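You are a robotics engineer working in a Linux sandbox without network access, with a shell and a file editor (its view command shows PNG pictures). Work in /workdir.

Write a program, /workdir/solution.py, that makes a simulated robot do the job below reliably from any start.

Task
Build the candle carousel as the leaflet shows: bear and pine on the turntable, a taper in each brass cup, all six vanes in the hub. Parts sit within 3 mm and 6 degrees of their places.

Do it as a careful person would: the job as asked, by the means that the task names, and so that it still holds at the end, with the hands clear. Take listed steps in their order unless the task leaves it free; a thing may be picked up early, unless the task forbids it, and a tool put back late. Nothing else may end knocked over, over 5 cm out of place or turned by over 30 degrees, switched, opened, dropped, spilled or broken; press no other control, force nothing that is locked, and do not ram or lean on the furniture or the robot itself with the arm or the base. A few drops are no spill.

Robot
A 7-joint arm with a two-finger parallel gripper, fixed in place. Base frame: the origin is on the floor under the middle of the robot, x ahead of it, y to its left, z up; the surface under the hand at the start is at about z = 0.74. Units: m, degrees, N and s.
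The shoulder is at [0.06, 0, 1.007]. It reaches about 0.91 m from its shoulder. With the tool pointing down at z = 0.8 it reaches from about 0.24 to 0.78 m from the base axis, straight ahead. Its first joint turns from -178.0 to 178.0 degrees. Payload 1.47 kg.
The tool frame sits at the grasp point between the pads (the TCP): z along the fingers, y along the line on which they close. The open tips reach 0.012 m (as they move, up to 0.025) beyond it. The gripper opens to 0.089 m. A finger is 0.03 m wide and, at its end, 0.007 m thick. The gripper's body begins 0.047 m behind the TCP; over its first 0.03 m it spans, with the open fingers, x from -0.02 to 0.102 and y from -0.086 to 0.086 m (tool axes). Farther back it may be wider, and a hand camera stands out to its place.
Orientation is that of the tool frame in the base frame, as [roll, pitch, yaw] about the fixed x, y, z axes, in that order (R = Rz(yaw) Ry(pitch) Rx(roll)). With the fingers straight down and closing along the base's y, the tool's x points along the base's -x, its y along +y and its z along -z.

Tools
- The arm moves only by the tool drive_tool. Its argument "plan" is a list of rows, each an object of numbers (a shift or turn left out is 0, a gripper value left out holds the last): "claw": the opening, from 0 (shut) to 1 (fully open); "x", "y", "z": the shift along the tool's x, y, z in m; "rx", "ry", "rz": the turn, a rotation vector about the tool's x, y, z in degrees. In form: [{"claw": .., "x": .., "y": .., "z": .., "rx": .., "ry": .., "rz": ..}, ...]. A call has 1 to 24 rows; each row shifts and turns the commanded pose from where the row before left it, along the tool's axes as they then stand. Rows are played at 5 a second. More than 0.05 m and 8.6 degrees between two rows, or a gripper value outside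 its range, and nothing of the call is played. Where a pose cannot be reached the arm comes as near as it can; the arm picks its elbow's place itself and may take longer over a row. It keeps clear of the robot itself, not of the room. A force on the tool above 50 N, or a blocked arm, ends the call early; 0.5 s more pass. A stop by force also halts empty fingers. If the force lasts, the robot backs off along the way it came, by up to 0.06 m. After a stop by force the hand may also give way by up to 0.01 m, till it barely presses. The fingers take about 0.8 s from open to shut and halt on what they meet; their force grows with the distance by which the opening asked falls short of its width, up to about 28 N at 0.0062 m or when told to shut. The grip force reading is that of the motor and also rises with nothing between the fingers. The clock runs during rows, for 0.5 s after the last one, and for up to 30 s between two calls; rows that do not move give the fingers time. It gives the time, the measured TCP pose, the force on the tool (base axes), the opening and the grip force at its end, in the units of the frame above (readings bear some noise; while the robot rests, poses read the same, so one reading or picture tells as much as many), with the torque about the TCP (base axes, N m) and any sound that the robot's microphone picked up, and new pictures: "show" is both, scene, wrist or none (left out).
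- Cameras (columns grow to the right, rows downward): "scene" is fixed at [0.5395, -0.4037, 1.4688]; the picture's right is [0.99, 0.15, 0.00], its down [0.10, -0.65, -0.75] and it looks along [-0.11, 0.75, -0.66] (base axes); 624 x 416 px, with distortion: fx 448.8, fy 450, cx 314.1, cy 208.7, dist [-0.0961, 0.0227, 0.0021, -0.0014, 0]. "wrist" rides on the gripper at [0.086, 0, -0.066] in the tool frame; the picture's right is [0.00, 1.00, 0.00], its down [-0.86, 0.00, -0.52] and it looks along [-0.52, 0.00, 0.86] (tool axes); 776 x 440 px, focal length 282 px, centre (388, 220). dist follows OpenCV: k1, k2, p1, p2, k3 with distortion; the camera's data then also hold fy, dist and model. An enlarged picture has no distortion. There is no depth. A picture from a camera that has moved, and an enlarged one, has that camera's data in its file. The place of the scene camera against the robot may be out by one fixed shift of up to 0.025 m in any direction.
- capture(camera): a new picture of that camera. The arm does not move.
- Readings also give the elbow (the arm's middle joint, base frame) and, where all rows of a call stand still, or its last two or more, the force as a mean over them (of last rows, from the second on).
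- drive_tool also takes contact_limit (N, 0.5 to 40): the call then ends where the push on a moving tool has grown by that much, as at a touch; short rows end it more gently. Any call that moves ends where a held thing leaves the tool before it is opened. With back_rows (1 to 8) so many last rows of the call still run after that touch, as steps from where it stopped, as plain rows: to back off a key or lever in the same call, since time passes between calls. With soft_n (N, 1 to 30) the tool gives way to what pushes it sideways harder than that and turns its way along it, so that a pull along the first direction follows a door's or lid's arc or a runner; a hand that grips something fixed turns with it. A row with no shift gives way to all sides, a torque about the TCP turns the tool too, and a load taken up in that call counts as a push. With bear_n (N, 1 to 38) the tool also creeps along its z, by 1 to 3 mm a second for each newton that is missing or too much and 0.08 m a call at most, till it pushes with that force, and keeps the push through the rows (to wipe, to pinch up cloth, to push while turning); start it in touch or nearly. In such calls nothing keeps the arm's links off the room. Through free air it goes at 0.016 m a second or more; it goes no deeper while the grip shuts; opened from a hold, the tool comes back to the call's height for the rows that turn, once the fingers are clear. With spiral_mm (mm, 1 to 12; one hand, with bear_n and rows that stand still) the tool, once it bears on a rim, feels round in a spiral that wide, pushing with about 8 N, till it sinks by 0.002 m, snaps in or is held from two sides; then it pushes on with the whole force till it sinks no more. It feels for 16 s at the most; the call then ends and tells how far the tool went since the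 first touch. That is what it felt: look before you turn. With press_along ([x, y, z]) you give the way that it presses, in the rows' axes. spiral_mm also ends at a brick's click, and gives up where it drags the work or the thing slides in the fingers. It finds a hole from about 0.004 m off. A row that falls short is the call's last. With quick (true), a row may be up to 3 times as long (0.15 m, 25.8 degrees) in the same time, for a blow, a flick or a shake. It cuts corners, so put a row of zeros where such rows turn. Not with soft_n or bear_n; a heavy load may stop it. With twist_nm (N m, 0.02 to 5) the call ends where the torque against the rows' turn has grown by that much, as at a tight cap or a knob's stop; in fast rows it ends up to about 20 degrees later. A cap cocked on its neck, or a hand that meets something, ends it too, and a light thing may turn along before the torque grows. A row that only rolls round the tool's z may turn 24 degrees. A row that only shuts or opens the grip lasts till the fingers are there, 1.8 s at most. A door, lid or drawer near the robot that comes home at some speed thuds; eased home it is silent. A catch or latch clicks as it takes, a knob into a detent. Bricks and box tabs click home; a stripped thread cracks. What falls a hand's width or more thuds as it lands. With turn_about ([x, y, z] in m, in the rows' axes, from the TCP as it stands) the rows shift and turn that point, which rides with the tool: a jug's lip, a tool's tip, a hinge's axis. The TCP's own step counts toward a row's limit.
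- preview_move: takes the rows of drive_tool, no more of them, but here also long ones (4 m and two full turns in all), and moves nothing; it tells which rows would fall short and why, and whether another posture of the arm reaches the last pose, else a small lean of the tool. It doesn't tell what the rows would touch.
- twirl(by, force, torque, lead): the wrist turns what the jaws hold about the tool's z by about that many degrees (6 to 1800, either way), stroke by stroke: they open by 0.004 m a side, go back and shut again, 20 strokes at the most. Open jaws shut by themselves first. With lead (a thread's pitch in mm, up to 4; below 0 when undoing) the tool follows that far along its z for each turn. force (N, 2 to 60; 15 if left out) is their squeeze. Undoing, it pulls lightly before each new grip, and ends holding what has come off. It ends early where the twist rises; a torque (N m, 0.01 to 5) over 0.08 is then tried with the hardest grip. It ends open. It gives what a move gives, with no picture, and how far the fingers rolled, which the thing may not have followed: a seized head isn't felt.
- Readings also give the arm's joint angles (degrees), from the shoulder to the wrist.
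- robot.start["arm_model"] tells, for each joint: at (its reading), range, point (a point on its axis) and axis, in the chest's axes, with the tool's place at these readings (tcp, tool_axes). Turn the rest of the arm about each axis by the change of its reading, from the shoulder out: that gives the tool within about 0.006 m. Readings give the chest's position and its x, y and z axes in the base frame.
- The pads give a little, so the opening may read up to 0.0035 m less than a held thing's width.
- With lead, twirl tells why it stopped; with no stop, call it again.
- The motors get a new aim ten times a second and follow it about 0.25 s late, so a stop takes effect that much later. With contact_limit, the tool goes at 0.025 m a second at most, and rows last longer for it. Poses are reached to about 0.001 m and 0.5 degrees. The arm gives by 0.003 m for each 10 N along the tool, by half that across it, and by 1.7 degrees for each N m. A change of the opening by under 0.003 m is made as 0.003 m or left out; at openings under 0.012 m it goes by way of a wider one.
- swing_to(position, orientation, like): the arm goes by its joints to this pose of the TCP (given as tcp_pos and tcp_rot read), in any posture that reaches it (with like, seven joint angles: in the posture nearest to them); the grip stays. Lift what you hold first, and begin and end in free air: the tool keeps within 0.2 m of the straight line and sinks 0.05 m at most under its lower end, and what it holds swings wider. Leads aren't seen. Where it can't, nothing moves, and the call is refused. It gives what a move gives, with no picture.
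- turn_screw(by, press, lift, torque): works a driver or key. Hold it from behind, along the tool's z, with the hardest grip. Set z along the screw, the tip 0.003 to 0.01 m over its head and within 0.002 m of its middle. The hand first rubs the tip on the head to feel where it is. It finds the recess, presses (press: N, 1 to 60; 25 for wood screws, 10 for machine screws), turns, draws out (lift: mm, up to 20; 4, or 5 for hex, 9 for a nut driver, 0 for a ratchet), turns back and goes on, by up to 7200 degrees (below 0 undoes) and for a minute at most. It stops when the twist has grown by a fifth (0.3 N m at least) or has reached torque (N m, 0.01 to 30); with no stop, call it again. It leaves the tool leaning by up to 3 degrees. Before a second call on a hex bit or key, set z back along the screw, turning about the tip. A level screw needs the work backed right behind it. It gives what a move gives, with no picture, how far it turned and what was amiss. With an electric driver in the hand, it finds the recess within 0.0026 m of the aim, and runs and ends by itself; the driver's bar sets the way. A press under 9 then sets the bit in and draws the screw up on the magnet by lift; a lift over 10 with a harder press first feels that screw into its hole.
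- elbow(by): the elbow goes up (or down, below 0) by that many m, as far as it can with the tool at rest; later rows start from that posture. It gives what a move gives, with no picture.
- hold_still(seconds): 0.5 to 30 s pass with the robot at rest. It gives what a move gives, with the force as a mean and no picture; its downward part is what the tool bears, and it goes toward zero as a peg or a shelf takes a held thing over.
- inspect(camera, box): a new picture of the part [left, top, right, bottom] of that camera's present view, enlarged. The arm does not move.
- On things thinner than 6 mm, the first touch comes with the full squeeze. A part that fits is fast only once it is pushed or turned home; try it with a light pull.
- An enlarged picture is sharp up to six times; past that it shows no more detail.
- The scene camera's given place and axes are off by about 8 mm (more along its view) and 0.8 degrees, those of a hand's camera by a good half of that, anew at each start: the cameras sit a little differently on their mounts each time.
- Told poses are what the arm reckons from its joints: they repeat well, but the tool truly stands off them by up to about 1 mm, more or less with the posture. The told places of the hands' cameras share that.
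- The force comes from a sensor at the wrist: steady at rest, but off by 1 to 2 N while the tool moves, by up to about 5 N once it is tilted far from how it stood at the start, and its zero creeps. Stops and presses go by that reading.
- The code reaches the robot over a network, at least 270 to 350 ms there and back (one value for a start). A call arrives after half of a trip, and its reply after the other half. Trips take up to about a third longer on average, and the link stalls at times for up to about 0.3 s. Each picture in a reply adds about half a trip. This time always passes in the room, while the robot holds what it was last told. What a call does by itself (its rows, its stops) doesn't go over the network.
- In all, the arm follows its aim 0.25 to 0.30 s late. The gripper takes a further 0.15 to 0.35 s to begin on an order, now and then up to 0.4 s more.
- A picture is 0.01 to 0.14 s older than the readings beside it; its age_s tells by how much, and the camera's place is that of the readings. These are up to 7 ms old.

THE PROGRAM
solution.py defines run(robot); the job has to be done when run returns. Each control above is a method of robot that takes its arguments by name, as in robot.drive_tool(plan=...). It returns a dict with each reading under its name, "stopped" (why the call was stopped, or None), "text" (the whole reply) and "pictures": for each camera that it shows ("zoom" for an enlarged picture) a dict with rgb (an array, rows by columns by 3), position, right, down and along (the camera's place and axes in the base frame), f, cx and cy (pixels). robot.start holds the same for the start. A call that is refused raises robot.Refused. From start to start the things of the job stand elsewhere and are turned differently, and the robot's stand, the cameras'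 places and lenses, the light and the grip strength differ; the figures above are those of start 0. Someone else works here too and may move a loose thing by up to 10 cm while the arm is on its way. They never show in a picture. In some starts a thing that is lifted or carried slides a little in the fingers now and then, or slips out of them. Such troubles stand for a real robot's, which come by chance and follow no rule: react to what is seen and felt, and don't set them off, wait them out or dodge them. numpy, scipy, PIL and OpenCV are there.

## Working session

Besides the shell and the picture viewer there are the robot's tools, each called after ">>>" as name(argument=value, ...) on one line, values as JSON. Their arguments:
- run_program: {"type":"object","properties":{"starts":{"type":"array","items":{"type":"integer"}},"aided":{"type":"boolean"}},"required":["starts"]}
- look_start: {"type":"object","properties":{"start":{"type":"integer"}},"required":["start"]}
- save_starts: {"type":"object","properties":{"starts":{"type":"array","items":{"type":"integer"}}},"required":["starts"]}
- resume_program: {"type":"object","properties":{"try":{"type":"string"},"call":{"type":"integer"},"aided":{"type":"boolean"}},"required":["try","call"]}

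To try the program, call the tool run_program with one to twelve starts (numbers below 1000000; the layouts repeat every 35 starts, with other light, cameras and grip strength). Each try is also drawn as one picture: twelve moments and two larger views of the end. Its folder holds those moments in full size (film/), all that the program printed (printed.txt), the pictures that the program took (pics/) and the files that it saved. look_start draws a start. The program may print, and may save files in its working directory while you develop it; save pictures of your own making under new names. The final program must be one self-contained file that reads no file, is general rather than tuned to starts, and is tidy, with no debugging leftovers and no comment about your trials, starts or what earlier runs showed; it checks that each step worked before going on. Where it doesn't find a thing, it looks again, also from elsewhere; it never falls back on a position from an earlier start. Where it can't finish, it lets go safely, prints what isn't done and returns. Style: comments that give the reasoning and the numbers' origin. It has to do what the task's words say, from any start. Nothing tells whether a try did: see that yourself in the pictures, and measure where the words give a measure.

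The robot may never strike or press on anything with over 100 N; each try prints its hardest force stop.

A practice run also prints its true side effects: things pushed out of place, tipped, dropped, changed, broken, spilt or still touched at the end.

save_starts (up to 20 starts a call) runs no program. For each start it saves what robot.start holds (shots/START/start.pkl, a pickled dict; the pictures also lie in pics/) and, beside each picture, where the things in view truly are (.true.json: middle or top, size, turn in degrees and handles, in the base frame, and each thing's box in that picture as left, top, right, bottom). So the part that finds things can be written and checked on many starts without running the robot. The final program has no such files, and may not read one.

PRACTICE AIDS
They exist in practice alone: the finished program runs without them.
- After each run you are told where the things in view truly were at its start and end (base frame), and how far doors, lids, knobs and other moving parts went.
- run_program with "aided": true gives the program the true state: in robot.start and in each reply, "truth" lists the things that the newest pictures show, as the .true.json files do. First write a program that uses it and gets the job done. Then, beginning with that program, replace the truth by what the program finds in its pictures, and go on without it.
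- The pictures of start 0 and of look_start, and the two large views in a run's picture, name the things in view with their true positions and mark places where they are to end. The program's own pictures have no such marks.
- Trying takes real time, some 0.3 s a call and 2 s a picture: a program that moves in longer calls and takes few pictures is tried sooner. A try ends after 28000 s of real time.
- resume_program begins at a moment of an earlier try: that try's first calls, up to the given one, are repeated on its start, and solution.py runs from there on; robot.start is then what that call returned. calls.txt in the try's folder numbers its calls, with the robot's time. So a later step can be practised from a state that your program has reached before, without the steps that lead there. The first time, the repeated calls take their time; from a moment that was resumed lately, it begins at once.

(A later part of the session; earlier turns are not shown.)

```bash
cd /workdir && cat src/50_vision.py
```

```text
# ---------------------------------------------------------------------------
# Pictures, and fitting a shape's edges to them
# ---------------------------------------------------------------------------

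# Each colour's range in log(red / green), log(blue / green) and log(green), counted from the
# table's own green: that takes out the camera's colour cast and most of its exposure.
HUES = {"table": ((-0.13, 0.16), (-0.15, 0.10), (-1.6, 0.8)),
        "wood": ((0.22, 0.75), (-0.52, 0.00), (-1.6, 9)),
        "red": ((0.50, 9), (-0.05, 9), (-9, 9)),
        "amber": ((0.10, 1.10), (-9, -0.45), (-9, 9)),
        "green": ((-9, -0.13), (-9, 0.2), (-9, 0.2)),
        "black": ((0.08, 0.44), (0.00, 0.60), (-9, -0.05)),
        "white": ((0.10, 0.33), (0.07, 0.32), (0.0, 9)),
        "steel": ((-9, 9), (-9, 9), (-9, 9))}
# These show no edge against the black fingers.
DARK = [COLOURS.index("green"), COLOURS.index("black")]
HUE_RANGES = np.array([HUES[name] for name in COLOURS], np.float32)


def hues(rgb):
    logs = np.log(np.maximum(rgb, 0) + np.float32(6))
    return np.stack([logs[..., 0] - logs[..., 1], logs[..., 2] - logs[..., 1], logs[..., 1]], -1)


class Lens:
    """What is learnt about the hand camera: its true seat, and how it shows the table."""

    def __init__(self):
        self.correction, self.table_hue = np.eye(4), np.zeros(3, np.float32)

    def learn_hue(self, views):
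        samples = np.vstack([hues(view.blurred(1.0)[::4, ::4]).reshape(-1, 3) for view in views])
        self.table_hue = np.median(samples[(samples[:, :2] < -0.05).all(1)], axis=0)

    def likeness(self, rgb, colour):
        """From 0 to 1: how well the pixels match the colour (an index, or one for each row)."""
        hue, ranges = hues(rgb) - self.table_hue, HUE_RANGES[colour]
        inside = np.minimum(hue - ranges[..., 0], ranges[..., 1] - hue) / (0.08, 0.08, 0.3)
        return np.clip(inside.min(-1) + 0.5, 0, 1).astype(np.float32)


@functools.lru_cache(64)
def hand_shape(opening_mm):
    """The part of the hand that its camera can see, a little enlarged away from the grip."""
    boxes = hand_boxes(opening_mm * MM)[:6] + MM * np.array([(-0.7, 0, 0), (0.7, 0.7, 0.7)])
    boxes[:, 0, 2] = np.maximum(boxes[:, 0, 2], -70 * MM)
    boxes[3:5, 0, 1] = min(opening_mm / 2, 8) * MM  # it sees through between the links
    shape = Shape("black")
    for corners in box_corners(boxes):
        shape.add_solid(corners / MM)
    return shape.done(0)


def hidden(points, eye, bodies):
    behind = np.zeros(len(points), bool)
    for shape, T in bodies:
        behind |= shape.hides(apply(inv(T), points), apply(inv(T), eye))
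    return behind


class View:
    """One picture of the hand camera. own holds the (shape, pose) of the hand and its load."""

    def __init__(self, picture, opening, lens):
        self.rgb, self.f, self.lens = picture["rgb"], picture["f"], lens
        self.centre = np.array([picture["cx"], picture["cy"]]) - 0.5
        self.size = np.array(self.rgb.shape[1::-1])
        axes = np.transpose([picture["right"], picture["down"], picture["along"]])
        self.told = pose(Rotation.from_matrix(axes).as_matrix(), picture["position"])
        self.tool = self.told @ inv(MOUNT)
        self.own = [(hand_shape(round(opening / MM * 2) / 2), self.tool)]
        self.cache = {}

    @property
    def camera(self):
        return self.told @ self.lens.correction

    def project(self, points):
        """Pixels and depths of points in the base frame."""
        X = apply(inv(self.camera), points)
        return X[..., :2] / np.maximum(X[..., 2:], 1e-3) * self.f + self.centre, X[..., 2]

    def shows(self, points, border=3):
        pixels, depth = self.project(points)
        return (depth > 0.02) & ((pixels > border) & (pixels < self.size - 1 - border)).all(-1)

    def blurred(self, sigma):
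        """Blurred by the nearest power of two; kept as bytes to spare memory."""
        sigma = 2.0 ** round(np.log2(sigma))
        if sigma not in self.cache:
            self.cache[sigma] = cv2.GaussianBlur(self.rgb, (0, 0), 0.8 * sigma)
        return self.cache[sigma].astype(np.float32)

    def colour_map(self, colour):
        if colour not in self.cache:
            likeness = self.lens.likeness(self.blurred(1.0), COLOURS.index(colour))
            self.cache[colour] = (255 * likeness).astype(np.uint8)
        return self.cache[colour]

    def cover(self, bodies):
        """A mask of the pixels that these (shape, pose) pairs take up."""
        mask = np.zeros(self.size[::-1], np.uint8)
        for shape, T in bodies:
            for hull in shape.hulls:
                pixels, depth = self.project(apply(T, hull))
                if depth.min() > 0.005:
                    cv2.fillConvexPoly(mask, cv2.convexHull(pixels.round().astype(np.int32)), 1)
        return cv2.dilate(mask, np.ones((3, 3), np.uint8))

    def beside_fingers(self, points):
        """Which points show within 5 mm of the fingers, which are 110 mm from the camera."""
        if not len(points):
            return np.zeros(0, bool)
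        if "fingers" not in self.cache:
            away = cv2.distanceTransform(1 - self.cover(self.own[:1]), cv2.DIST_L2, 3)
            self.cache["fingers"] = away < self.f * 5 / 110
        return self.cache["fingers"][tuple(self.project(points)[0][:, ::-1].round().astype(int).T)]

    def lines(self, bodies):
        """Sharp edges other than those of the hand and of these (shape, pose) pairs: for each
        of their pixels, that pixel and one a step along the edge (homogeneous)."""
        logs = np.log(self.blurred(1.0) + 20)
        dx, dy = (cv2.Sobel(logs, -1, *order) for order in ((1, 0), (0, 1)))
        # An edge starts at a step of a fifth in brightness, and goes on down to a tenth.
        marks = cv2.Canny((1000 * dx).astype(np.int16), (1000 * dy).astype(np.int16), 300, 600,
                          L2gradient=True)
        marks[cv2.dilate(self.cover(self.own), np.ones((5, 5))) > 0] = 0
        for shape, T in bodies:
            pixels, depth = self.project(apply(T, shape.edges[:, :6].reshape(-1, 2, 3)))
            cv2.polylines(marks, pixels[depth.min(1) > 0.02].round().astype(np.int32), False, 0, 3)
        rows, columns = np.nonzero(marks)
        normal = np.angle(((dx + 1j * dy)[rows, columns] ** 2).sum(1)) / 2
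        pixels = np.c_[columns, rows, np.ones(len(rows))]
        return np.stack([pixels, pixels + np.c_[-np.sin(normal), np.cos(normal), 0 * rows]], 1)

    def hidden(self, points, bodies):
        """Which points lie behind the hand or behind these (shape, pose) pairs."""
        return hidden(points, self.camera[:3, 3], [*self.own, *bodies])


class Edges:
    """Points along a shape's visible edges in one view, each matched to an edge in the picture.

    offset is how far (m, at the point's depth) the picture's edge lies along the normal.
    """

    def __init__(self, shape, T, view, reach, others=(), most=260):
        self.view = view
        self.sample(shape, T, others, most)
        self.count = len(self.points)
        if self.count:
            self.match(reach)

    def sample(self, shape, T, others, most):
        view, E = self.view, shape.edges
        eye = apply(inv(T), view.camera[:3, 3])
        sight = unit(eye - E[:, :3])
        facing = np.c_[(sight * E[:, 6:9]).sum(1), (sight * E[:, 9:12]).sum(1)]
        (a, depth), (b, far_depth) = (view.project(apply(T, E[:, k:k + 3])) for k in (0, 3))
        outline = (facing[:, 0] > 0) != (facing[:, 1] > 0)
        # A crease counts only where both its faces are some pixels wide.
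        crease = (E[:, 14] == 0) & ((facing * E[:, 12:14]).min(1) * view.f > 3.5 * depth)
        framed = ((np.maximum(a, b) > 0) & (np.minimum(a, b) < view.size)).all(1)
        length = np.linalg.norm(b - a, axis=1) * ((outline | crease) & framed)
        ends = np.cumsum(length * (np.minimum(depth, far_depth) > 0.02))
        spacing = max(3.0, ends[-1] / most)
        along = np.arange(spacing / 2, ends[-1], spacing)
        e = np.searchsorted(ends, along)
        own = E[e, 3:6] + (E[e, :3] - E[e, 3:6]) * ((ends[e] - along) / length[e])[:, None]
        points = apply(T, own)
        keep = view.shows(points) & ~shape.hides(own, eye)
        keep[keep] = ~view.hidden(points[keep], others)
        dark = keep & np.isin(E[e, 15], DARK)
        keep[dark] = ~view.beside_fingers(points[dark])
        e, self.points = e[keep], points[keep]
        self.pixels, self.depth = view.project(self.points)
        self.outline, self.colour = outline[e], E[e, 15].astype(int)
        normal = unit(b - a)[e][:, ::-1] * (1, -1)
        outward = view.project(apply(T, own[keep] + MM * (E[e, 6:9] + E[e, 9:12])))[0] - self.pixels
        self.normal = np.where((normal * outward).sum(1, keepdims=True) < 0, -normal, normal)
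        self.share = keep.sum() / max(len(keep), 1)

    def match(self, reach):
        view, rows = self.view, np.arange(self.count)
        scale = self.depth / view.f
        reach = max(reach / np.median(scale), 2.0)
        step = max(0.5, reach / 10)
        ruler, image = np.arange(-16, 17) * step, view.blurred(max(step, 1.0))
        profile = 0
        for aside in (-1.5, 0, 1.5):
            start = self.pixels + self.normal[:, ::-1] * (1, -1) * aside * max(step, 1.0)
            grid = (start[:, None] + self.normal[:, None] * ruler[:, None]).astype(np.float32)
            profile = profile + cv2.remap(image, grid[..., 0], grid[..., 1], cv2.INTER_CUBIC,
                                          borderMode=cv2.BORDER_REPLICATE) / 3
        slope = np.linalg.norm(profile[:, 4:-2] - profile[:, 2:-4], axis=2)
        before, middle, after = slope[:, :-2], slope[:, 1:-1], slope[:, 2:]
        contrast = middle / min(step, 1.0) / (profile[:, 4:-4].mean(2) + 30)
        strength = contrast ** 2 / (contrast ** 2 + 0.07 ** 2)
        # An outline is best where the part's colour ends; a crease has that colour on both sides.
        own = view.lens.likeness(profile, self.colour[:, None])
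        inner, outer = (own[:, :-8] + own[:, 1:-7]) / 2, (own[:, 8:] + own[:, 7:-1]) / 2
        fitting = inner * np.where(self.outline[:, None], 1 - 0.6 * outer, 0.4 + 0.6 * outer)
        merit = ((middle > before) & (middle >= after)) * strength * (0.15 + fitting)
        merit *= np.exp(-0.5 * (ruler[4:-4] / (0.7 * reach)) ** 2)
        best = merit.argmax(1)
        a, b, c = before[rows, best], middle[rows, best], after[rows, best]
        peak = np.clip(0.5 * (a - c) / np.minimum(a - 2 * b + c, -1e-6), -0.5, 0.5)
        self.offset = (ruler[4:-4][best] + peak * step) * scale
        self.quality = (merit.max(1) > 0) * strength[rows, best] * (0.3 + 0.7 * inner[rows, best])
        self.importance = np.where(self.outline, 1.0, 0.4)
        # What a view can be off by: the model's sizes, the camera's seat, a part of a pixel.
        self.noise = 0.15 * MM + 0.0015 * np.median(self.depth) + 0.3 * np.median(scale)

    def gradient(self):
        """How the offset's aim changes as a point moves (base frame)."""
        slant = (self.normal * (self.pixels - self.view.centre)).sum(1) / self.view.f
        return np.c_[self.normal, -slant] @ self.view.camera[:3, :3].T

    def weight(self):
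        """The errors within a view go together, so it counts as a dozen measurements at most."""
        return self.quality * self.importance * 12 / max(self.count, 40) / self.noise ** 2

    def support(self):
        """How much of the edges is borne out by the picture, and how much there is in all."""
        close = np.exp(-0.5 * (self.offset / (0.7 * self.noise)) ** 2)
        part = self.importance * self.share / self.count
        return np.array([(part * close * self.quality).sum(), part.sum()])


def robust_step(J, offset, weight, noise, reach, stiffness, pull):
    """Least squares with a prior; offsets far from the bulk count less in each round."""
    step = np.zeros(J.shape[1])
    for width in (1.0, 0.7, 0.5, 0.35, 0.25):
        misfit = (offset - J @ step) / np.maximum(width * reach, 0.6 * noise)
        w = weight / (1 + misfit ** 2) ** 2
        step = np.linalg.solve(J.T @ (J * w[:, None]) + stiffness,
                               J.T @ (w * offset) + stiffness @ pull)
    return step


def stiffness_of(sigma, pivot=np.eye(4)):
    """The prior's weights from its spreads, three in mm and three in degrees. These hold at
    and along the pivot, a frame that is given from the thing's origin."""
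    spread = np.r_[np.array(sigma[:3]) * MM, np.radians(sigma[3:])]
    carry = np.eye(6)
    carry[:3, 3:] = np.cross(np.eye(3), pivot[:3, 3]).T
    carry = np.kron(np.eye(2), pivot[:3, :3].T) @ carry
    return carry.T @ np.diag(spread ** -2.0) @ carry


def offset_to(T, goal):
    return np.r_[goal[:3, 3] - T[:3, 3], turn_vector(goal[:3, :3] @ T[:3, :3].T)]


# Spreads of a pose's prior: shifts in mm, turns in degrees.
STANDING = (15, 15, 0.6, 0.15, 0.15, 25)
ON_END = (15, 15, 5, 3, 3, 25)
FREE = (15, 15, 12, 30, 30, 30)
IN_SEAT = (2, 2, 2, 3, 3, 4)
UNMOVED = (0.5, 0.5, 0.5, 0.3, 0.3, 0.3)
# How far (mm) edges are looked for in each round of a fit.
FROM_AFAR, NEARBY = (9, 6, 4, 2.5, 1.5, 1), (3, 2, 1.2, 0.8)

Fit = collections.namedtuple("Fit", "pose support seen")


def fit(shape, prior, views, sigma=STANDING, reaches=FROM_AFAR, others=(), pivot=None):
    """Move the shape till its edges lie on those in the pictures.

    support is the share of its edges that the pictures bear out; seen counts the views,
    each by the share of the edges that it shows.
    """
    T = prior
    stiffness = stiffness_of(sigma, np.eye(4) if pivot is None else shift(*-T[:3, 3]) @ pivot)
    for reach in (*reaches, None):
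        found = [Edges(shape, T, view, (reach or 1) * MM, others) for view in views]
        found = [edges for edges in found if edges.count >= 6]
        if not found:
            return Fit(T, 0.0, 0.0)
        if reach is None:
            borne_out, total = sum(edges.support() for edges in found)
            return Fit(T, borne_out / total, sum(edges.share for edges in found))
        G = np.vstack([edges.gradient() for edges in found])
        arm = np.vstack([edges.points for edges in found]) - T[:3, 3]
        T = nudge(T, robust_step(
            np.c_[G, np.cross(arm, G)], np.concatenate([edges.offset for edges in found]),
            np.concatenate([edges.weight() for edges in found]),
            np.concatenate([np.full(edges.count, edges.noise) for edges in found]),
            reach * MM, stiffness, offset_to(T, prior)))


def calibrate(lens, shape, T, views, others=(), reaches=(12, 12, *FROM_AFAR)):
    """Fit the camera's seat together with a standing thing of known size; gives its pose.

    The seat is given as off by about 5 mm and half a degree. Views with the hand turned
    differently tell it from the thing's place.
    """
    stiffness = stiffness_of(STANDING)
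    stiffness = np.block([[stiffness, 0 * stiffness],
                          [0 * stiffness, stiffness_of((6, 6, 6, 0.8, 0.8, 0.8))]])
    prior = T
    for reach in (*reaches, 1):
        found = [Edges(shape, T, view, reach * MM, others, 500) for view in views]
        found = [edges for edges in found if edges.count >= 6]
        if not found:
            break
        rows = []
        for edges in found:
            G, camera = edges.gradient(), edges.view.camera
            seen = G @ camera[:3, :3]
            rows.append(np.c_[G, np.cross(edges.points - T[:3, 3], G), -seen,
                              -np.cross(apply(inv(camera), edges.points), seen)])
        step = robust_step(
            np.vstack(rows), np.concatenate([edges.offset for edges in found]),
            np.concatenate([4 * edges.weight() for edges in found]),
            np.concatenate([np.full(edges.count, edges.noise) for edges in found]), reach * MM,
            stiffness, np.r_[offset_to(T, prior), -offset_to(np.eye(4), lens.correction)])
        T, lens.correction = nudge(T, step[:6]), lens.correction @ nudge(np.eye(4), step[6:])
    return T


# ---------------------------------------------------------------------------
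# Searching the table for a kind of thing
# ---------------------------------------------------------------------------

CELL, STOREY = 3 * MM, 6 * MM


def beyond(outline, points):
    """How far points lie outside the table's edges; below 0 within."""
    return (points[..., :2] @ outline[:, :2].T + outline[:, 2]).max(-1)


def some(rows, count):
    return rows[np.linspace(0, len(rows) - 1, min(len(rows), count)).astype(int)]


Template = collections.namedtuple("Template", "within colours outside rim normals")


@functools.lru_cache(None)
def template(kind, rest):
    """Points on and in the thing with their colours, points just outside its outline from
    above, and points of that outline with the doubled angles of their normals."""
    shape, T = kind.shape, kind.rests[rest]
    cloud = apply(T, shape.cloud)
    cell = max(CELL, shape.radius / 28)
    index = np.round(cloud[:, :2] / cell).astype(int)
    low = index.min(0) - 4
    top = np.full(index.max(0) - low + 5, -1)
    order = np.argsort(cloud[:, 2])
    top[tuple((index[order] - low).T)] = order
    filled = top >= 0
    inner = ndimage.binary_erosion(ndimage.binary_closing(filled))
    on, deep = some(top[inner & filled], 50), some(np.arange(len(cloud)), 30)
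    away, nearest = ndimage.distance_transform_edt(~filled, return_indices=True)
    ring = (away > 1) & (away <= 2)
    outside = np.c_[(np.argwhere(ring) + low) * cell, cloud[top[tuple(nearest[:, ring])], 2]]
    dx, dy = np.gradient(ndimage.gaussian_filter(filled * 1.0, 1.2))
    return Template(np.r_[cloud[on], apply(T, shape.core[deep])], shape.cloud_colours[np.r_[on, deep]],
                    some(outside, 45), some(cloud[top[filled & ~inner]], 70),
                    some(2 * np.arctan2(dy, dx)[filled & ~inner], 70))


class TopView:
    """Several pictures laid onto level planes (storeys) over a square of the table.

    A point of a thing has that thing's colour in every picture, and a point of its outline
    lies on an edge, so a pose is scored by looking its template up at the points' own heights.
    """

    def __init__(self, views, centre, half):
        self.views, self.low = views, np.array(centre[:2]) - half
        self.count = int(2 * half / CELL)
        self.clear = [1 - view.cover(view.own) for view in views]
        self.lasting = {}
        self.explain([])

    def explain(self, bodies):
        """Name the (shape, pose) pairs that are known, so that they are not found again."""
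        self.bodies, self.passing = bodies, {}
        self.covered = [view.cover(bodies) for view in self.views]

    def to_pixels(self, view, storey):
        """The homography from (column, row) of a storey's cells to the view's pixels."""
        M = inv(view.camera) @ shift(*self.low, TABLE + storey * STOREY)
        H = np.array([[view.f, 0, view.centre[0]], [0, view.f, view.centre[1]], [0, 0, 1]])
        return H @ np.c_[M[:3, 1] * CELL, M[:3, 0] * CELL, M[:3, 3]]

    def layer(self, name, storey):
        """The number of pictures that show a cell ("clear"), or the share of them in which it has
        a colour, is "known", or has a colour and is not known ("new" and the colour)."""
        store = self.passing if name == "known" or name.startswith("new ") else self.lasting
        if (name, storey) not in store:
            total, steps = 0, np.arange(self.count, dtype=np.float32)
            for view, clear, covered in zip(self.views, self.clear, self.covered):
                image = (1 if name == "clear" else covered if name == "known"
                         else view.colour_map(name.split()[-1]) / np.float32(255))
                image = (image * clear * (1 - covered * ("new" in name))).astype(np.float32)
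                H = self.to_pixels(view, storey)
                ahead = H[2, 0] * steps + H[2, 1] * steps[:, None] + H[2, 2] > 0.02
                total += ahead * cv2.warpPerspective(image, H, ahead.shape,
                                                     flags=cv2.INTER_LINEAR | cv2.WARP_INVERSE_MAP)
            store[name, storey] = total if name == "clear" else total / self.witnesses(storey)
        return store[name, storey]

    def witnesses(self, storey):
        return np.maximum(self.layer("clear", storey), 1)

    def new_share(self, colour, storey):
        """Like the colour's layer, but pictures with a known thing in the way have no say."""
        return self.layer("new " + colour, storey) / np.maximum(1 - self.layer("known", storey), 0.3)

    def edge_layer(self, storey):
        """Edges that no known thing explains: complex numbers with their normals' doubled angles."""
        if "lines" not in self.passing:
            self.passing["lines"] = [view.lines(self.bodies) for view in self.views]
        if ("edges", storey) not in self.passing:
            total = 0
            for view, lines in zip(self.views, self.passing["lines"]):
                flat = lines @ np.linalg.inv(self.to_pixels(view, storey)).T
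                flat = flat[..., 1::-1] / flat[..., 2:]
                flat = flat[((flat > 0) & (flat < self.count - 1)).all((1, 2))]
                along = (flat[:, 1] - flat[:, 0]) @ (1, 1j)
                grid = np.zeros((self.count, self.count), np.complex64)
                np.add.at(grid, tuple(flat[:, 0].round().astype(int).T), -along ** 2 / np.abs(along))
                # Spread over a cell to each side, a lone line comes to a strength of about 1.
                grid = 2.5 * ndimage.gaussian_filter(grid, 0.9, truncate=2)
                total += grid / np.maximum(np.abs(grid), 1)
            self.passing["edges", storey] = total / self.witnesses(storey)
        return self.passing["edges", storey]

    def table_outline(self):
        """The four edges of the largest green patch's rectangle, as outward line equations."""
        green = ndimage.binary_opening(self.layer("table", 0) > 0.5, np.ones((3, 3)))
        labels, _ = ndimage.label(ndimage.binary_closing(green, np.ones((5, 5))))
        largest = np.argmax(np.bincount(labels.ravel())[1:]) + 1
        places = np.argwhere(labels == largest) * CELL + self.low
        return ConvexHull(cv2.boxPoints(cv2.minAreaRect(places.astype(np.float32)))).equations

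    def strangers(self, outline):
        """Columns of points, 90 mm high, where something unknown stands on the table."""
        odd = np.ones((self.count, self.count), bool)
        for storey in (0, 2):
            odd &= self.layer("table", storey) + self.layer("known", storey) < 0.25
            odd &= self.layer("clear", storey) > 2
        places = np.argwhere(ndimage.binary_opening(odd, np.ones((6, 6)))[::2, ::2])
        places = places * 2 * CELL + self.low
        places = places[beyond(outline, places) < -0.015]
        return np.vstack([level(places, TABLE + z * MM) for z in range(0, 91, 10)])

    def search(self, kind, outline, rests=(0,), heights=(0,), most=6, by_edges=False):
        """The likeliest poses, best first, with their scores (1 at the most)."""
        finds = []
        for rest, height in itertools.product(rests, heights):
            finds += self.scan(kind, rest, height, outline, most, by_edges)
        kept = []
        for score, T in sorted(finds, key=lambda find: -find[0]):
            if len(kept) < most and not any(alike(kind, T, other, 0.3 * kind.shape.radius, 25)
                                            for _, other in kept):
                kept.append((score, T))
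        return kept

    def probes(self, form, height, by_edges):
        """(point, layer, weight) for a template; a complex weight turns with the thing."""
        def storey(point):
            index = round((point[2] + height) / STOREY)
            return index if index <= 8 else index // 3 * 3 + 1

        # One picture that shows another colour clears a cell, hence the powers.
        @functools.lru_cache(None)
        def body(colour, index):
            if by_edges:
                return 0.4 * self.layer(colour, index) ** 2
            return self.new_share(colour, index) ** 2 + 0.3 * self.layer("known", index) ** 4

        main = COLOURS[np.bincount(form.colours).argmax()]
        beside = functools.lru_cache(None)(lambda index: self.new_share(main, index) ** 4)
        probes = [(point, body(COLOURS[colour], storey(point)), 1 / len(form.within))
                  for point, colour in zip(form.within, form.colours)]
        if by_edges:
            return probes + [(point, self.edge_layer(storey(point)), np.exp(-1j * normal) / len(form.rim))
                             for point, normal in zip(form.rim, form.normals)]
        return probes + [(point, beside(storey(point)), -0.8 / len(form.outside))
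                         for point in form.outside]

    def scan(self, kind, rest, height, outline, most, by_edges):
        form = template(kind, rest)
        points, layers, weights = zip(*self.probes(form, height, by_edges))
        points = np.array(points)
        # The thing's middle can only be near cells that suit some of the points around it.
        middle = np.median(form.within, axis=0)
        central = np.argsort(np.linalg.norm(form.within - middle, axis=1))[:8]
        suits = np.mean([layers[k] for k in central], axis=0)
        # The base's middle may be hidden by the turntable.
        suits = ndimage.maximum_filter(suits, 65 if kind is BASE else 7)
        cells = np.argwhere(suits > (0.2 if by_edges else 0.35))
        stride = 1 + int(kind.shape.radius / 0.11)
        cells = cells[(beyond(outline, cells * CELL + self.low) < 0.02) & (cells % stride == 0).all(1)]
        if not len(cells):
            return []
        flat, finds = cells @ (self.count, 1), []
        for yaw in np.arange(0, 360 if rest else kind.period or 1, 6 if kind.shape.radius > 0.05 else 12):
            hops = np.round(apply(rot("z", yaw), points - middle)[:, :2] / CELL).astype(int)
            spin = np.exp(-2j * np.radians(yaw))
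            score = sum((layer.take(flat + hop, mode="clip")
                         * (weight * spin if isinstance(weight, complex) else weight)).real
                        for layer, weight, hop in zip(layers, weights, hops @ (self.count, 1)))
            for _ in range(min(most, 8)):
                cell = cells[score.argmax()]
                finds.append((float(score.max()), shift(*(cell * CELL + self.low), TABLE + height)
                              @ rot("z", yaw) @ shift(*-middle[:2]) @ kind.rests[rest]))
                score[np.abs(cells - cell).max(1) * CELL < 0.4 * kind.shape.radius] = -9
        return [find for find in finds if find[0] > (0.1 if kind is BASE else 0.25)]


def alike(kind, A, B, distance, angle):
    """Whether two poses agree that closely, allowing for the kind's symmetry."""
    if np.linalg.norm(apply(A, kind.shape.centre) - apply(B, kind.shape.centre)) > distance:
        return False
    change = inv(A) @ B
    spin = wrap(heading(change), kind.period) if kind.period else 0
    return lean(change) < angle and abs(spin) < angle
```

```bash
cd /workdir && cat src/60_scene.py
```

```text
# ---------------------------------------------------------------------------
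# What stands where
# ---------------------------------------------------------------------------

# The share of its edges that the pictures bear out: about a quarter for a wrong pose, a half for
# a small dark thing from afar, three quarters from close by.
FOUND, SURE = 0.4, 0.65
# With less than this share of its edges in sight, a thing that spins freely cannot be placed.
GLIMPSE = 0.35
# How a thing is searched for: by colour as it usually stands, by its edges where it lies on
# something of its own colour, and on any of its sides.
USUAL, ON_WOOD, FALLEN = range(3)
# The play of the carousel's bearings, as spreads about the seat; both spin freely.
PLAY = {TURNTABLE: (0.8, 0.8, 0.8, 0.8, 0.8, 15), HUB: (1.5, 1.5, 0.8, 2, 2, 15)}
# How far a part may be from its place, as the task gives it. A vane whose peg is home sits as
# well as it can; it droops by 4 degrees in its socket, and as much again on a tipped hub.
TOLERANCE, DROOP = (3 * MM, 6), (3 * MM, 14)


class Thing:
    """Something on the table. Once built in or held, it has a parent and rides on it."""

    def __init__(self, kind, T):
        self.kind, self.local = kind, T
        self.parent, self.seat, self.firm = None, None, False

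    @property
    def pose(self):
        return self.local if self.parent is None else self.parent.pose @ self.local

    def put(self, T):
        self.local = T if self.parent is None else inv(self.parent.pose) @ T

    def turn_least(self, T):
        """Go to T, or to the twin of it that is turned least from the present pose."""
        spin = heading(inv(self.pose) @ T)
        self.put(T @ rot("z", (wrap(spin, self.kind.period) if self.kind.period else 0) - spin))

    def attach(self, parent, seat=None):
        T = self.pose
        self.parent, self.seat = parent, seat
        self.put(T)

    @property
    def body(self):
        return self.kind.shape, self.pose

    @property
    def cloud(self):
        return apply(self.pose, self.kind.shape.cloud)

    @property
    def corners(self):
        return apply(self.pose, self.kind.shape.corners)

    @property
    def centre(self):
        return apply(self.pose, self.kind.shape.centre)

    @property
    def standing(self):
        return lean(self.pose) < 3 and abs(self.pose[2, 3] - TABLE) < 2.5 * MM

    def misfit(self, place):
        """Distance and angle from a place; the spin of a part on a round seat does not count."""
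        change = inv(place) @ self.pose
        spin = wrap(heading(change), self.kind.period) if self.kind in (BEAR, PINE, VANE) else 0
        return np.linalg.norm(change[:3, 3]), np.hypot(lean(change), spin)

    def sits_in(self, parent, seat):
        limits = DROOP if self.kind is VANE else TOLERANCE
        return bool(np.all(np.less(self.misfit(parent.pose @ seat), limits)))


def tipping(sockets):
    """How the hub leans with vanes in these sockets. A vane's weight acts 67 mm out and the hub
    weighs about two and a half vanes; once that turns it over the 13 mm rim of the collar, it
    leans as far as the spigot lets it."""
    pull = sum((socket[:3, 0] for socket in sockets), np.zeros(3))
    if 67 * np.linalg.norm(pull) < 13 * (2.5 + len(sockets)):
        return np.eye(4)
    towards = rot("z", np.degrees(np.arctan2(pull[1], pull[0])))
    return towards @ shift(12.5 * MM) @ rot("y", 4.5) @ shift(-13 * MM) @ inv(towards)


def share_shown(view, shape, T, others=()):
    probes = apply(T, some(shape.cloud, 30))
    return (view.shows(probes) & ~view.hidden(probes, others)).mean()


def telling_views(views, shape, T, most=5):
    """The views that show the most of the shape, and show it largest."""
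    def worth(view):
        distance = np.linalg.norm(view.camera[:3, 3] - apply(T, shape.centre))
        return share_shown(view, shape, T) ** 2 * view.f / distance
    return sorted(views, key=worth, reverse=True)[:most]


def colour_share(views, shape, T, others):
    """The share of a shape's visible points that have its colours; a half if none shows."""
    index, matches = some(np.arange(len(shape.core)), 80), [np.full(10, 0.5)]
    probes = apply(T, shape.core[index])
    for view in views:
        seen = view.shows(probes) & ~view.hidden(probes, others)
        rgb = view.rgb[tuple(view.project(probes[seen])[0][:, ::-1].round().astype(int).T)]
        matches.append(view.lens.likeness(rgb, shape.cloud_colours[index[seen]]))
    return np.concatenate(matches).mean()


def merit(found):
    return found.support * min(found.seen / 0.5, 1)


def best_fit(kind, T, views, others, sigma=STANDING, enough=1.0):
    """Fit from T and from the poses that could be mistaken for it, till one is good enough."""
    views, best = telling_views(views, kind.shape, T), Fit(T, 0.0, 0.0)
    for doubt in kind.doubts:
        best = max(best, fit(kind.shape, T @ doubt, views, sigma, others=others), key=merit)
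        if best.support > (min(enough, 0.75) if kind is VANE else enough):
            break
    return right_way_up(best, views, others) if kind is VANE else best


def right_way_up(found, views, others):
    """Turned over, a vane looks the same but for its peg. Gives the fit whose peg is borne out and
    not sunk in the table or in anything else, unless that has a hole for it."""
    def worth(rival):
        tip = apply(rival.pose, VANE.nose[None] * 0.8)
        sunk = tip[0, 2] < TABLE - MM or any(
            shape.clearance(apply(inv(T), tip))[0] < -MM
            and not any(gap(T @ hole, rival.pose)[0] < 6 * MM for hole in SLOTS + SOCKETS) for shape, T in others)
        return merit(rival) - 0.1 * sunk + 0.01 * (rival is found)

    return max(found, fit(VANE.shape, found.pose @ rolled(180), views, IN_SEAT, NEARBY, others), key=worth)


class Scene:
    def __init__(self):
        self.things, self.outline, self.strangers = [], None, np.zeros((0, 3))

    def all(self, kind):
        return [thing for thing in self.things if thing.kind is kind]

    def one(self, kind):
        return next(iter(self.all(kind)), None)

    def loose(self, kind):
        return [thing for thing in self.all(kind) if thing.parent is None]

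    def children(self, parent):
        return [thing for thing in self.things if thing.parent is parent]

    def family(self, thing):
        """The thing and all that rides on it, parents first."""
        return [thing] + [kin for child in self.children(thing) for kin in self.family(child)]

    def bodies(self, *but):
        return [thing.body for thing in self.things if thing not in but]

    def missing(self):
        return [kind for kind in KINDS if len(self.all(kind)) < kind.count]

    def undone(self):
        """The steps that lack parts, in the leaflet's order."""
        return [kind for kind in STEPS if len(self.all(kind)) - len(self.loose(kind)) < kind.count]

    def open_seats(self, kind):
        """(parent, seat) for the empty seats that the carousel so far offers this kind."""
        carrier, seats = STEPS.get(kind, (None, ()))
        return [(parent, seat) for parent in self.all(carrier) for seat in seats
                if (carrier is BASE or parent.parent)
                and not any(child.seat is seat for child in self.children(parent))]

    def adopt(self):
        """Count the loose parts that sit in a proper seat as built in."""
        for kind in STEPS:
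            for part in self.loose(kind):
                for parent, seat in self.open_seats(kind):
                    if part.sits_in(parent, seat):
                        part.attach(parent, seat)

    def loosen(self, thing):
        for kin in self.family(thing):
            kin.attach(None)

    def overlaps(self, kind, T, leeway=1):
        """Whether a thing at T would run through a known one or through the table."""
        core = apply(T, some(kind.shape.core, 150))
        inside = core[:, 2] < TABLE - 2 * MM
        for shape, other in self.bodies():
            inside |= shape.clearance(apply(inv(other), core)) < 0
        # The solids have no holes, and a taper stands in its block with a fifth of its length.
        return inside.mean() > leeway * (0.35 if kind is TAPER else 0.2)

    def swept(self):
        """Points all over the disc in which the vanes on the hub may spin."""
        return [apply(hub.pose @ spin @ SOCKETS[0], some(VANE.shape.cloud, 100))
                for hub in self.all(HUB) if self.children(hub) for spin in spins(10, 360)]

    def lying_on(self, thing):
        """The other loose parts that lie over this one."""
        cloud, covers = thing.cloud, []
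        tree = cKDTree(cloud[:, :2])
        for other in self.things:
            if other is not thing and other.parent is None and other.kind in STEPS:
                distance, index = tree.query(other.cloud[:, :2])
                over = distance < 2 * MM
                if over.any() and np.median(other.cloud[over, 2] - cloud[index[over], 2]) > 0:
                    covers.append(other)
        return covers

    def left_its_place(self, thing, view):
        """Whether the picture shows bare table where a quarter or more of the thing should be."""
        probes = apply(thing.pose, some(thing.kind.shape.core, 120))
        probes = probes[view.shows(probes) & ~view.hidden(probes, [])]
        if len(probes) < 50:
            return False
        # Bare for 3 mm around, so that a thin thing need not be placed exactly.
        pixels, depth = view.project(probes)
        bare = cv2.distanceTransform((view.colour_map("table") > 127).astype(np.uint8), cv2.DIST_L2, 3)
        return (bare[tuple(pixels[:, ::-1].round().astype(int).T)] > 3 * MM * view.f / depth).mean() > 0.25

    def refit(self, thing, views):
        """Bring a thing's pose up to date if the pictures bear it out; gives the fit."""
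        kind, vanes = thing.kind, self.children(thing) * (thing.kind is HUB)
        if vanes:
            self.follow_vanes(thing, views)
        prior, others = thing.pose, self.bodies(thing)
        if thing.parent is None:
            sigma = STANDING if thing.standing else IN_SEAT if kind is TAPER and lean(prior) < 6 else FREE
        else:
            seat, sigma = thing.parent.pose @ thing.seat, PLAY.get(kind, IN_SEAT)
            if kind in PLAY:
                prior = seat @ rot("z", heading(inv(seat) @ prior)) @ tipping([vane.seat for vane in vanes])
        found = fit(kind.shape, prior, telling_views(views, kind.shape, prior), sigma, NEARBY, others)
        if kind in PLAY and thing.parent and found.seen < GLIMPSE:
            return found
        if found.support < SURE and (thing.parent is None or kind in PLAY) and not vanes:
            found = max(found, best_fit(kind, prior, views, others, sigma, SURE + 0.1),
                        key=lambda other: merit(other) + 0.04 * (other is found))
        if found.support > FOUND:
            thing.turn_least(found.pose)
        return found

    def follow_vanes(self, hub, views):
        """Spin the hub to where its vanes show, if they plainly are not where they were."""
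        def suits(angle):
            T = hub.pose @ rot("z", angle)
            return np.mean([colour_share(views, VANE.shape, T @ vane.local, []) for vane in self.children(hub)])

        views = telling_views(views, HUB.shape, hub.pose, 3)
        if suits(0) < 0.75:
            # Three or six vanes suit several spins alike; the least is taken.
            angle = max(range(-180, 180, 4), key=lambda angle: suits(angle) - abs(angle) / 4000)
            if suits(angle) > max(suits(0) + 0.12, 0.7):
                hub.put(hub.pose @ rot("z", angle))

    def looks_right(self, thing, views):
        """From 0 to 1, how well the pictures show the thing's colours in its place. This serves
        where its edges are lost in the shade."""
        return colour_share(views, *thing.body, self.bodies(thing))

    def in_its_seat(self, part, found, views, likeness):
        """Whether a built-in part sits as it should; failing a fit, whether it looks that much like it."""
        if found.support < FOUND and self.looks_right(part, views) < likeness:
            return False
        return part.sits_in(part.parent, part.seat)

    def find_base(self, top):
        """Nothing else is as large and red, so its colour finds it, whatever stands on it.
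        Tells whether it did."""
        top.explain([])
        guesses = [base.pose for base in self.all(BASE)] + [T for _, T in top.search(BASE, self.outline, most=3)]
        found = max((best_fit(BASE, T, top.views, []) for T in guesses), key=merit, default=None)
        # The camera's seat is not yet known at the first look, which spoils the fit.
        if not found or (self.all(BASE) and found.support < FOUND - 0.1):
            return False
        if not self.all(BASE):
            self.things.append(Thing(BASE, found.pose))
        self.one(BASE).turn_least(found.pose)
        return True

    def take_stock(self, top):
        """Keep the loose things that are still in their places, and search for the rest."""
        for thing in [thing for thing in self.things if not thing.parent and thing.kind is not BASE]:
            if thing.kind is LEAFLET or self.refit(thing, top.views).support < FOUND:
                self.things.remove(thing)
        self.search_all(top, (USUAL, FALLEN))

    def find_strangers(self, top):
        top.explain(self.bodies())
        self.strangers = top.strangers(self.outline)

    def hiding_places(self):
        """Where a part may lie unseen from above, as (points, things): at anything unknown, and
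        on or beside the larger things."""
        places, unknown = [], self.strangers[self.strangers[:, 2] < TABLE + 0.025]
        unknown = unknown[np.linalg.norm(unknown[:, :2], axis=1) < 1.0]
        while len(unknown) and len(places) < 3:
            near = np.linalg.norm(unknown - unknown[0], axis=1) < 0.12
            places.append((unknown[near], []))
            unknown = unknown[~near]
        return places + [(thing.cloud, [thing]) for kind in (HOLDER, BASE, BLOCK, TURNTABLE)
                         for thing in self.loose(kind)]

    def search_all(self, top, efforts):
        for effort in efforts:
            for kind in self.missing():
                while kind in self.missing() and self.search(kind, top, effort):
                    self.adopt()

    def guesses(self, kind, top, effort):
        """Rough poses with the spreads of their priors: the seats for this kind in the kit and
        on the carousel, and then what the top view offers."""
        store, slots = STORES.get(kind, (None, ()))
        seats = [(thing, slot) for thing in self.all(store) for slot in slots] + self.open_seats(kind)
        seats = [parent.pose @ seat @ spin for parent, seat in seats
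                 for spin in (kind.doubts if kind in PLAY else [np.eye(4)])]
        rests = (0,) if effort == USUAL else range(len(kind.rests))
        heights = (0, 12 * MM, 22 * MM)[:3 if effort != USUAL and kind in STEPS else 1 + (kind is VANE)]
        top.explain(self.bodies())
        finds = [T for _, T in top.search(kind, self.outline, rests, heights, 16, effort == ON_WOOD)
                 if not self.overlaps(kind, T, 2)]
        sigma = (FREE if kind is VANE or (effort != USUAL and kind in STEPS)
                 else ON_END if kind is TAPER else STANDING)
        return ([(T, IN_SEAT) for T in seats if not self.overlaps(kind, T)]
                + [(T, sigma) for T in finds[:kind.count - len(self.all(kind)) + 2 + effort]])

    def candidates(self, kind, top, effort):
        """Fits from all guesses, the best first."""
        fits = []
        for T, sigma in self.guesses(kind, top, effort):
            if kind is LEAFLET:
                # Its print is full of false edges, and its colour alone places it well enough.
                return [Fit(T, 1.0, 1.0)]
            if sigma is IN_SEAT:
                fits.append(fit(kind.shape, T, telling_views(top.views, kind.shape, T), sigma,
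                                NEARBY, self.bodies()))
            elif not any(found.support > SURE and alike(kind, T, found.pose, 0.02, 45)
                         for found in fits):
                fits.append(best_fit(kind, T, top.views, self.bodies(), sigma))
        return sorted((found for found in fits if found.seen > 0.7), key=merit, reverse=True)

    def search(self, kind, top, effort):
        """Add what can be found of this kind. Tells whether there was anything."""
        fits, before = self.candidates(kind, top, effort), len(self.things)
        # Pale wood has strong edges all over, so a vane has to do better than other things.
        # Doubtful finds wait until the sure ones have explained their part of the pictures.
        least = SURE if effort == ON_WOOD else FOUND + 0.12 * (kind is VANE or effort == FALLEN)
        least = max([least] + [found.support - 0.15 for found in fits])
        for found in fits:
            if found.support > least and kind in self.missing() and not self.overlaps(kind, found.pose):
                self.things.append(Thing(kind, found.pose))
        return len(self.things) > before

    def reconsider(self, thing, found, top):
        """Search afresh for a thing whose fit is doubtful, and keep the best pose."""
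        self.things.remove(thing)
        for effort in (FALLEN, ON_WOOD):
            if found.support < SURE:
                rivals = [rival for rival in self.candidates(thing.kind, top, effort)
                          if not self.overlaps(thing.kind, rival.pose)]
                found = max([found, *rivals], key=merit)
        if found.support > FOUND:
            thing.put(found.pose)
            self.things.append(thing)
        return found
```

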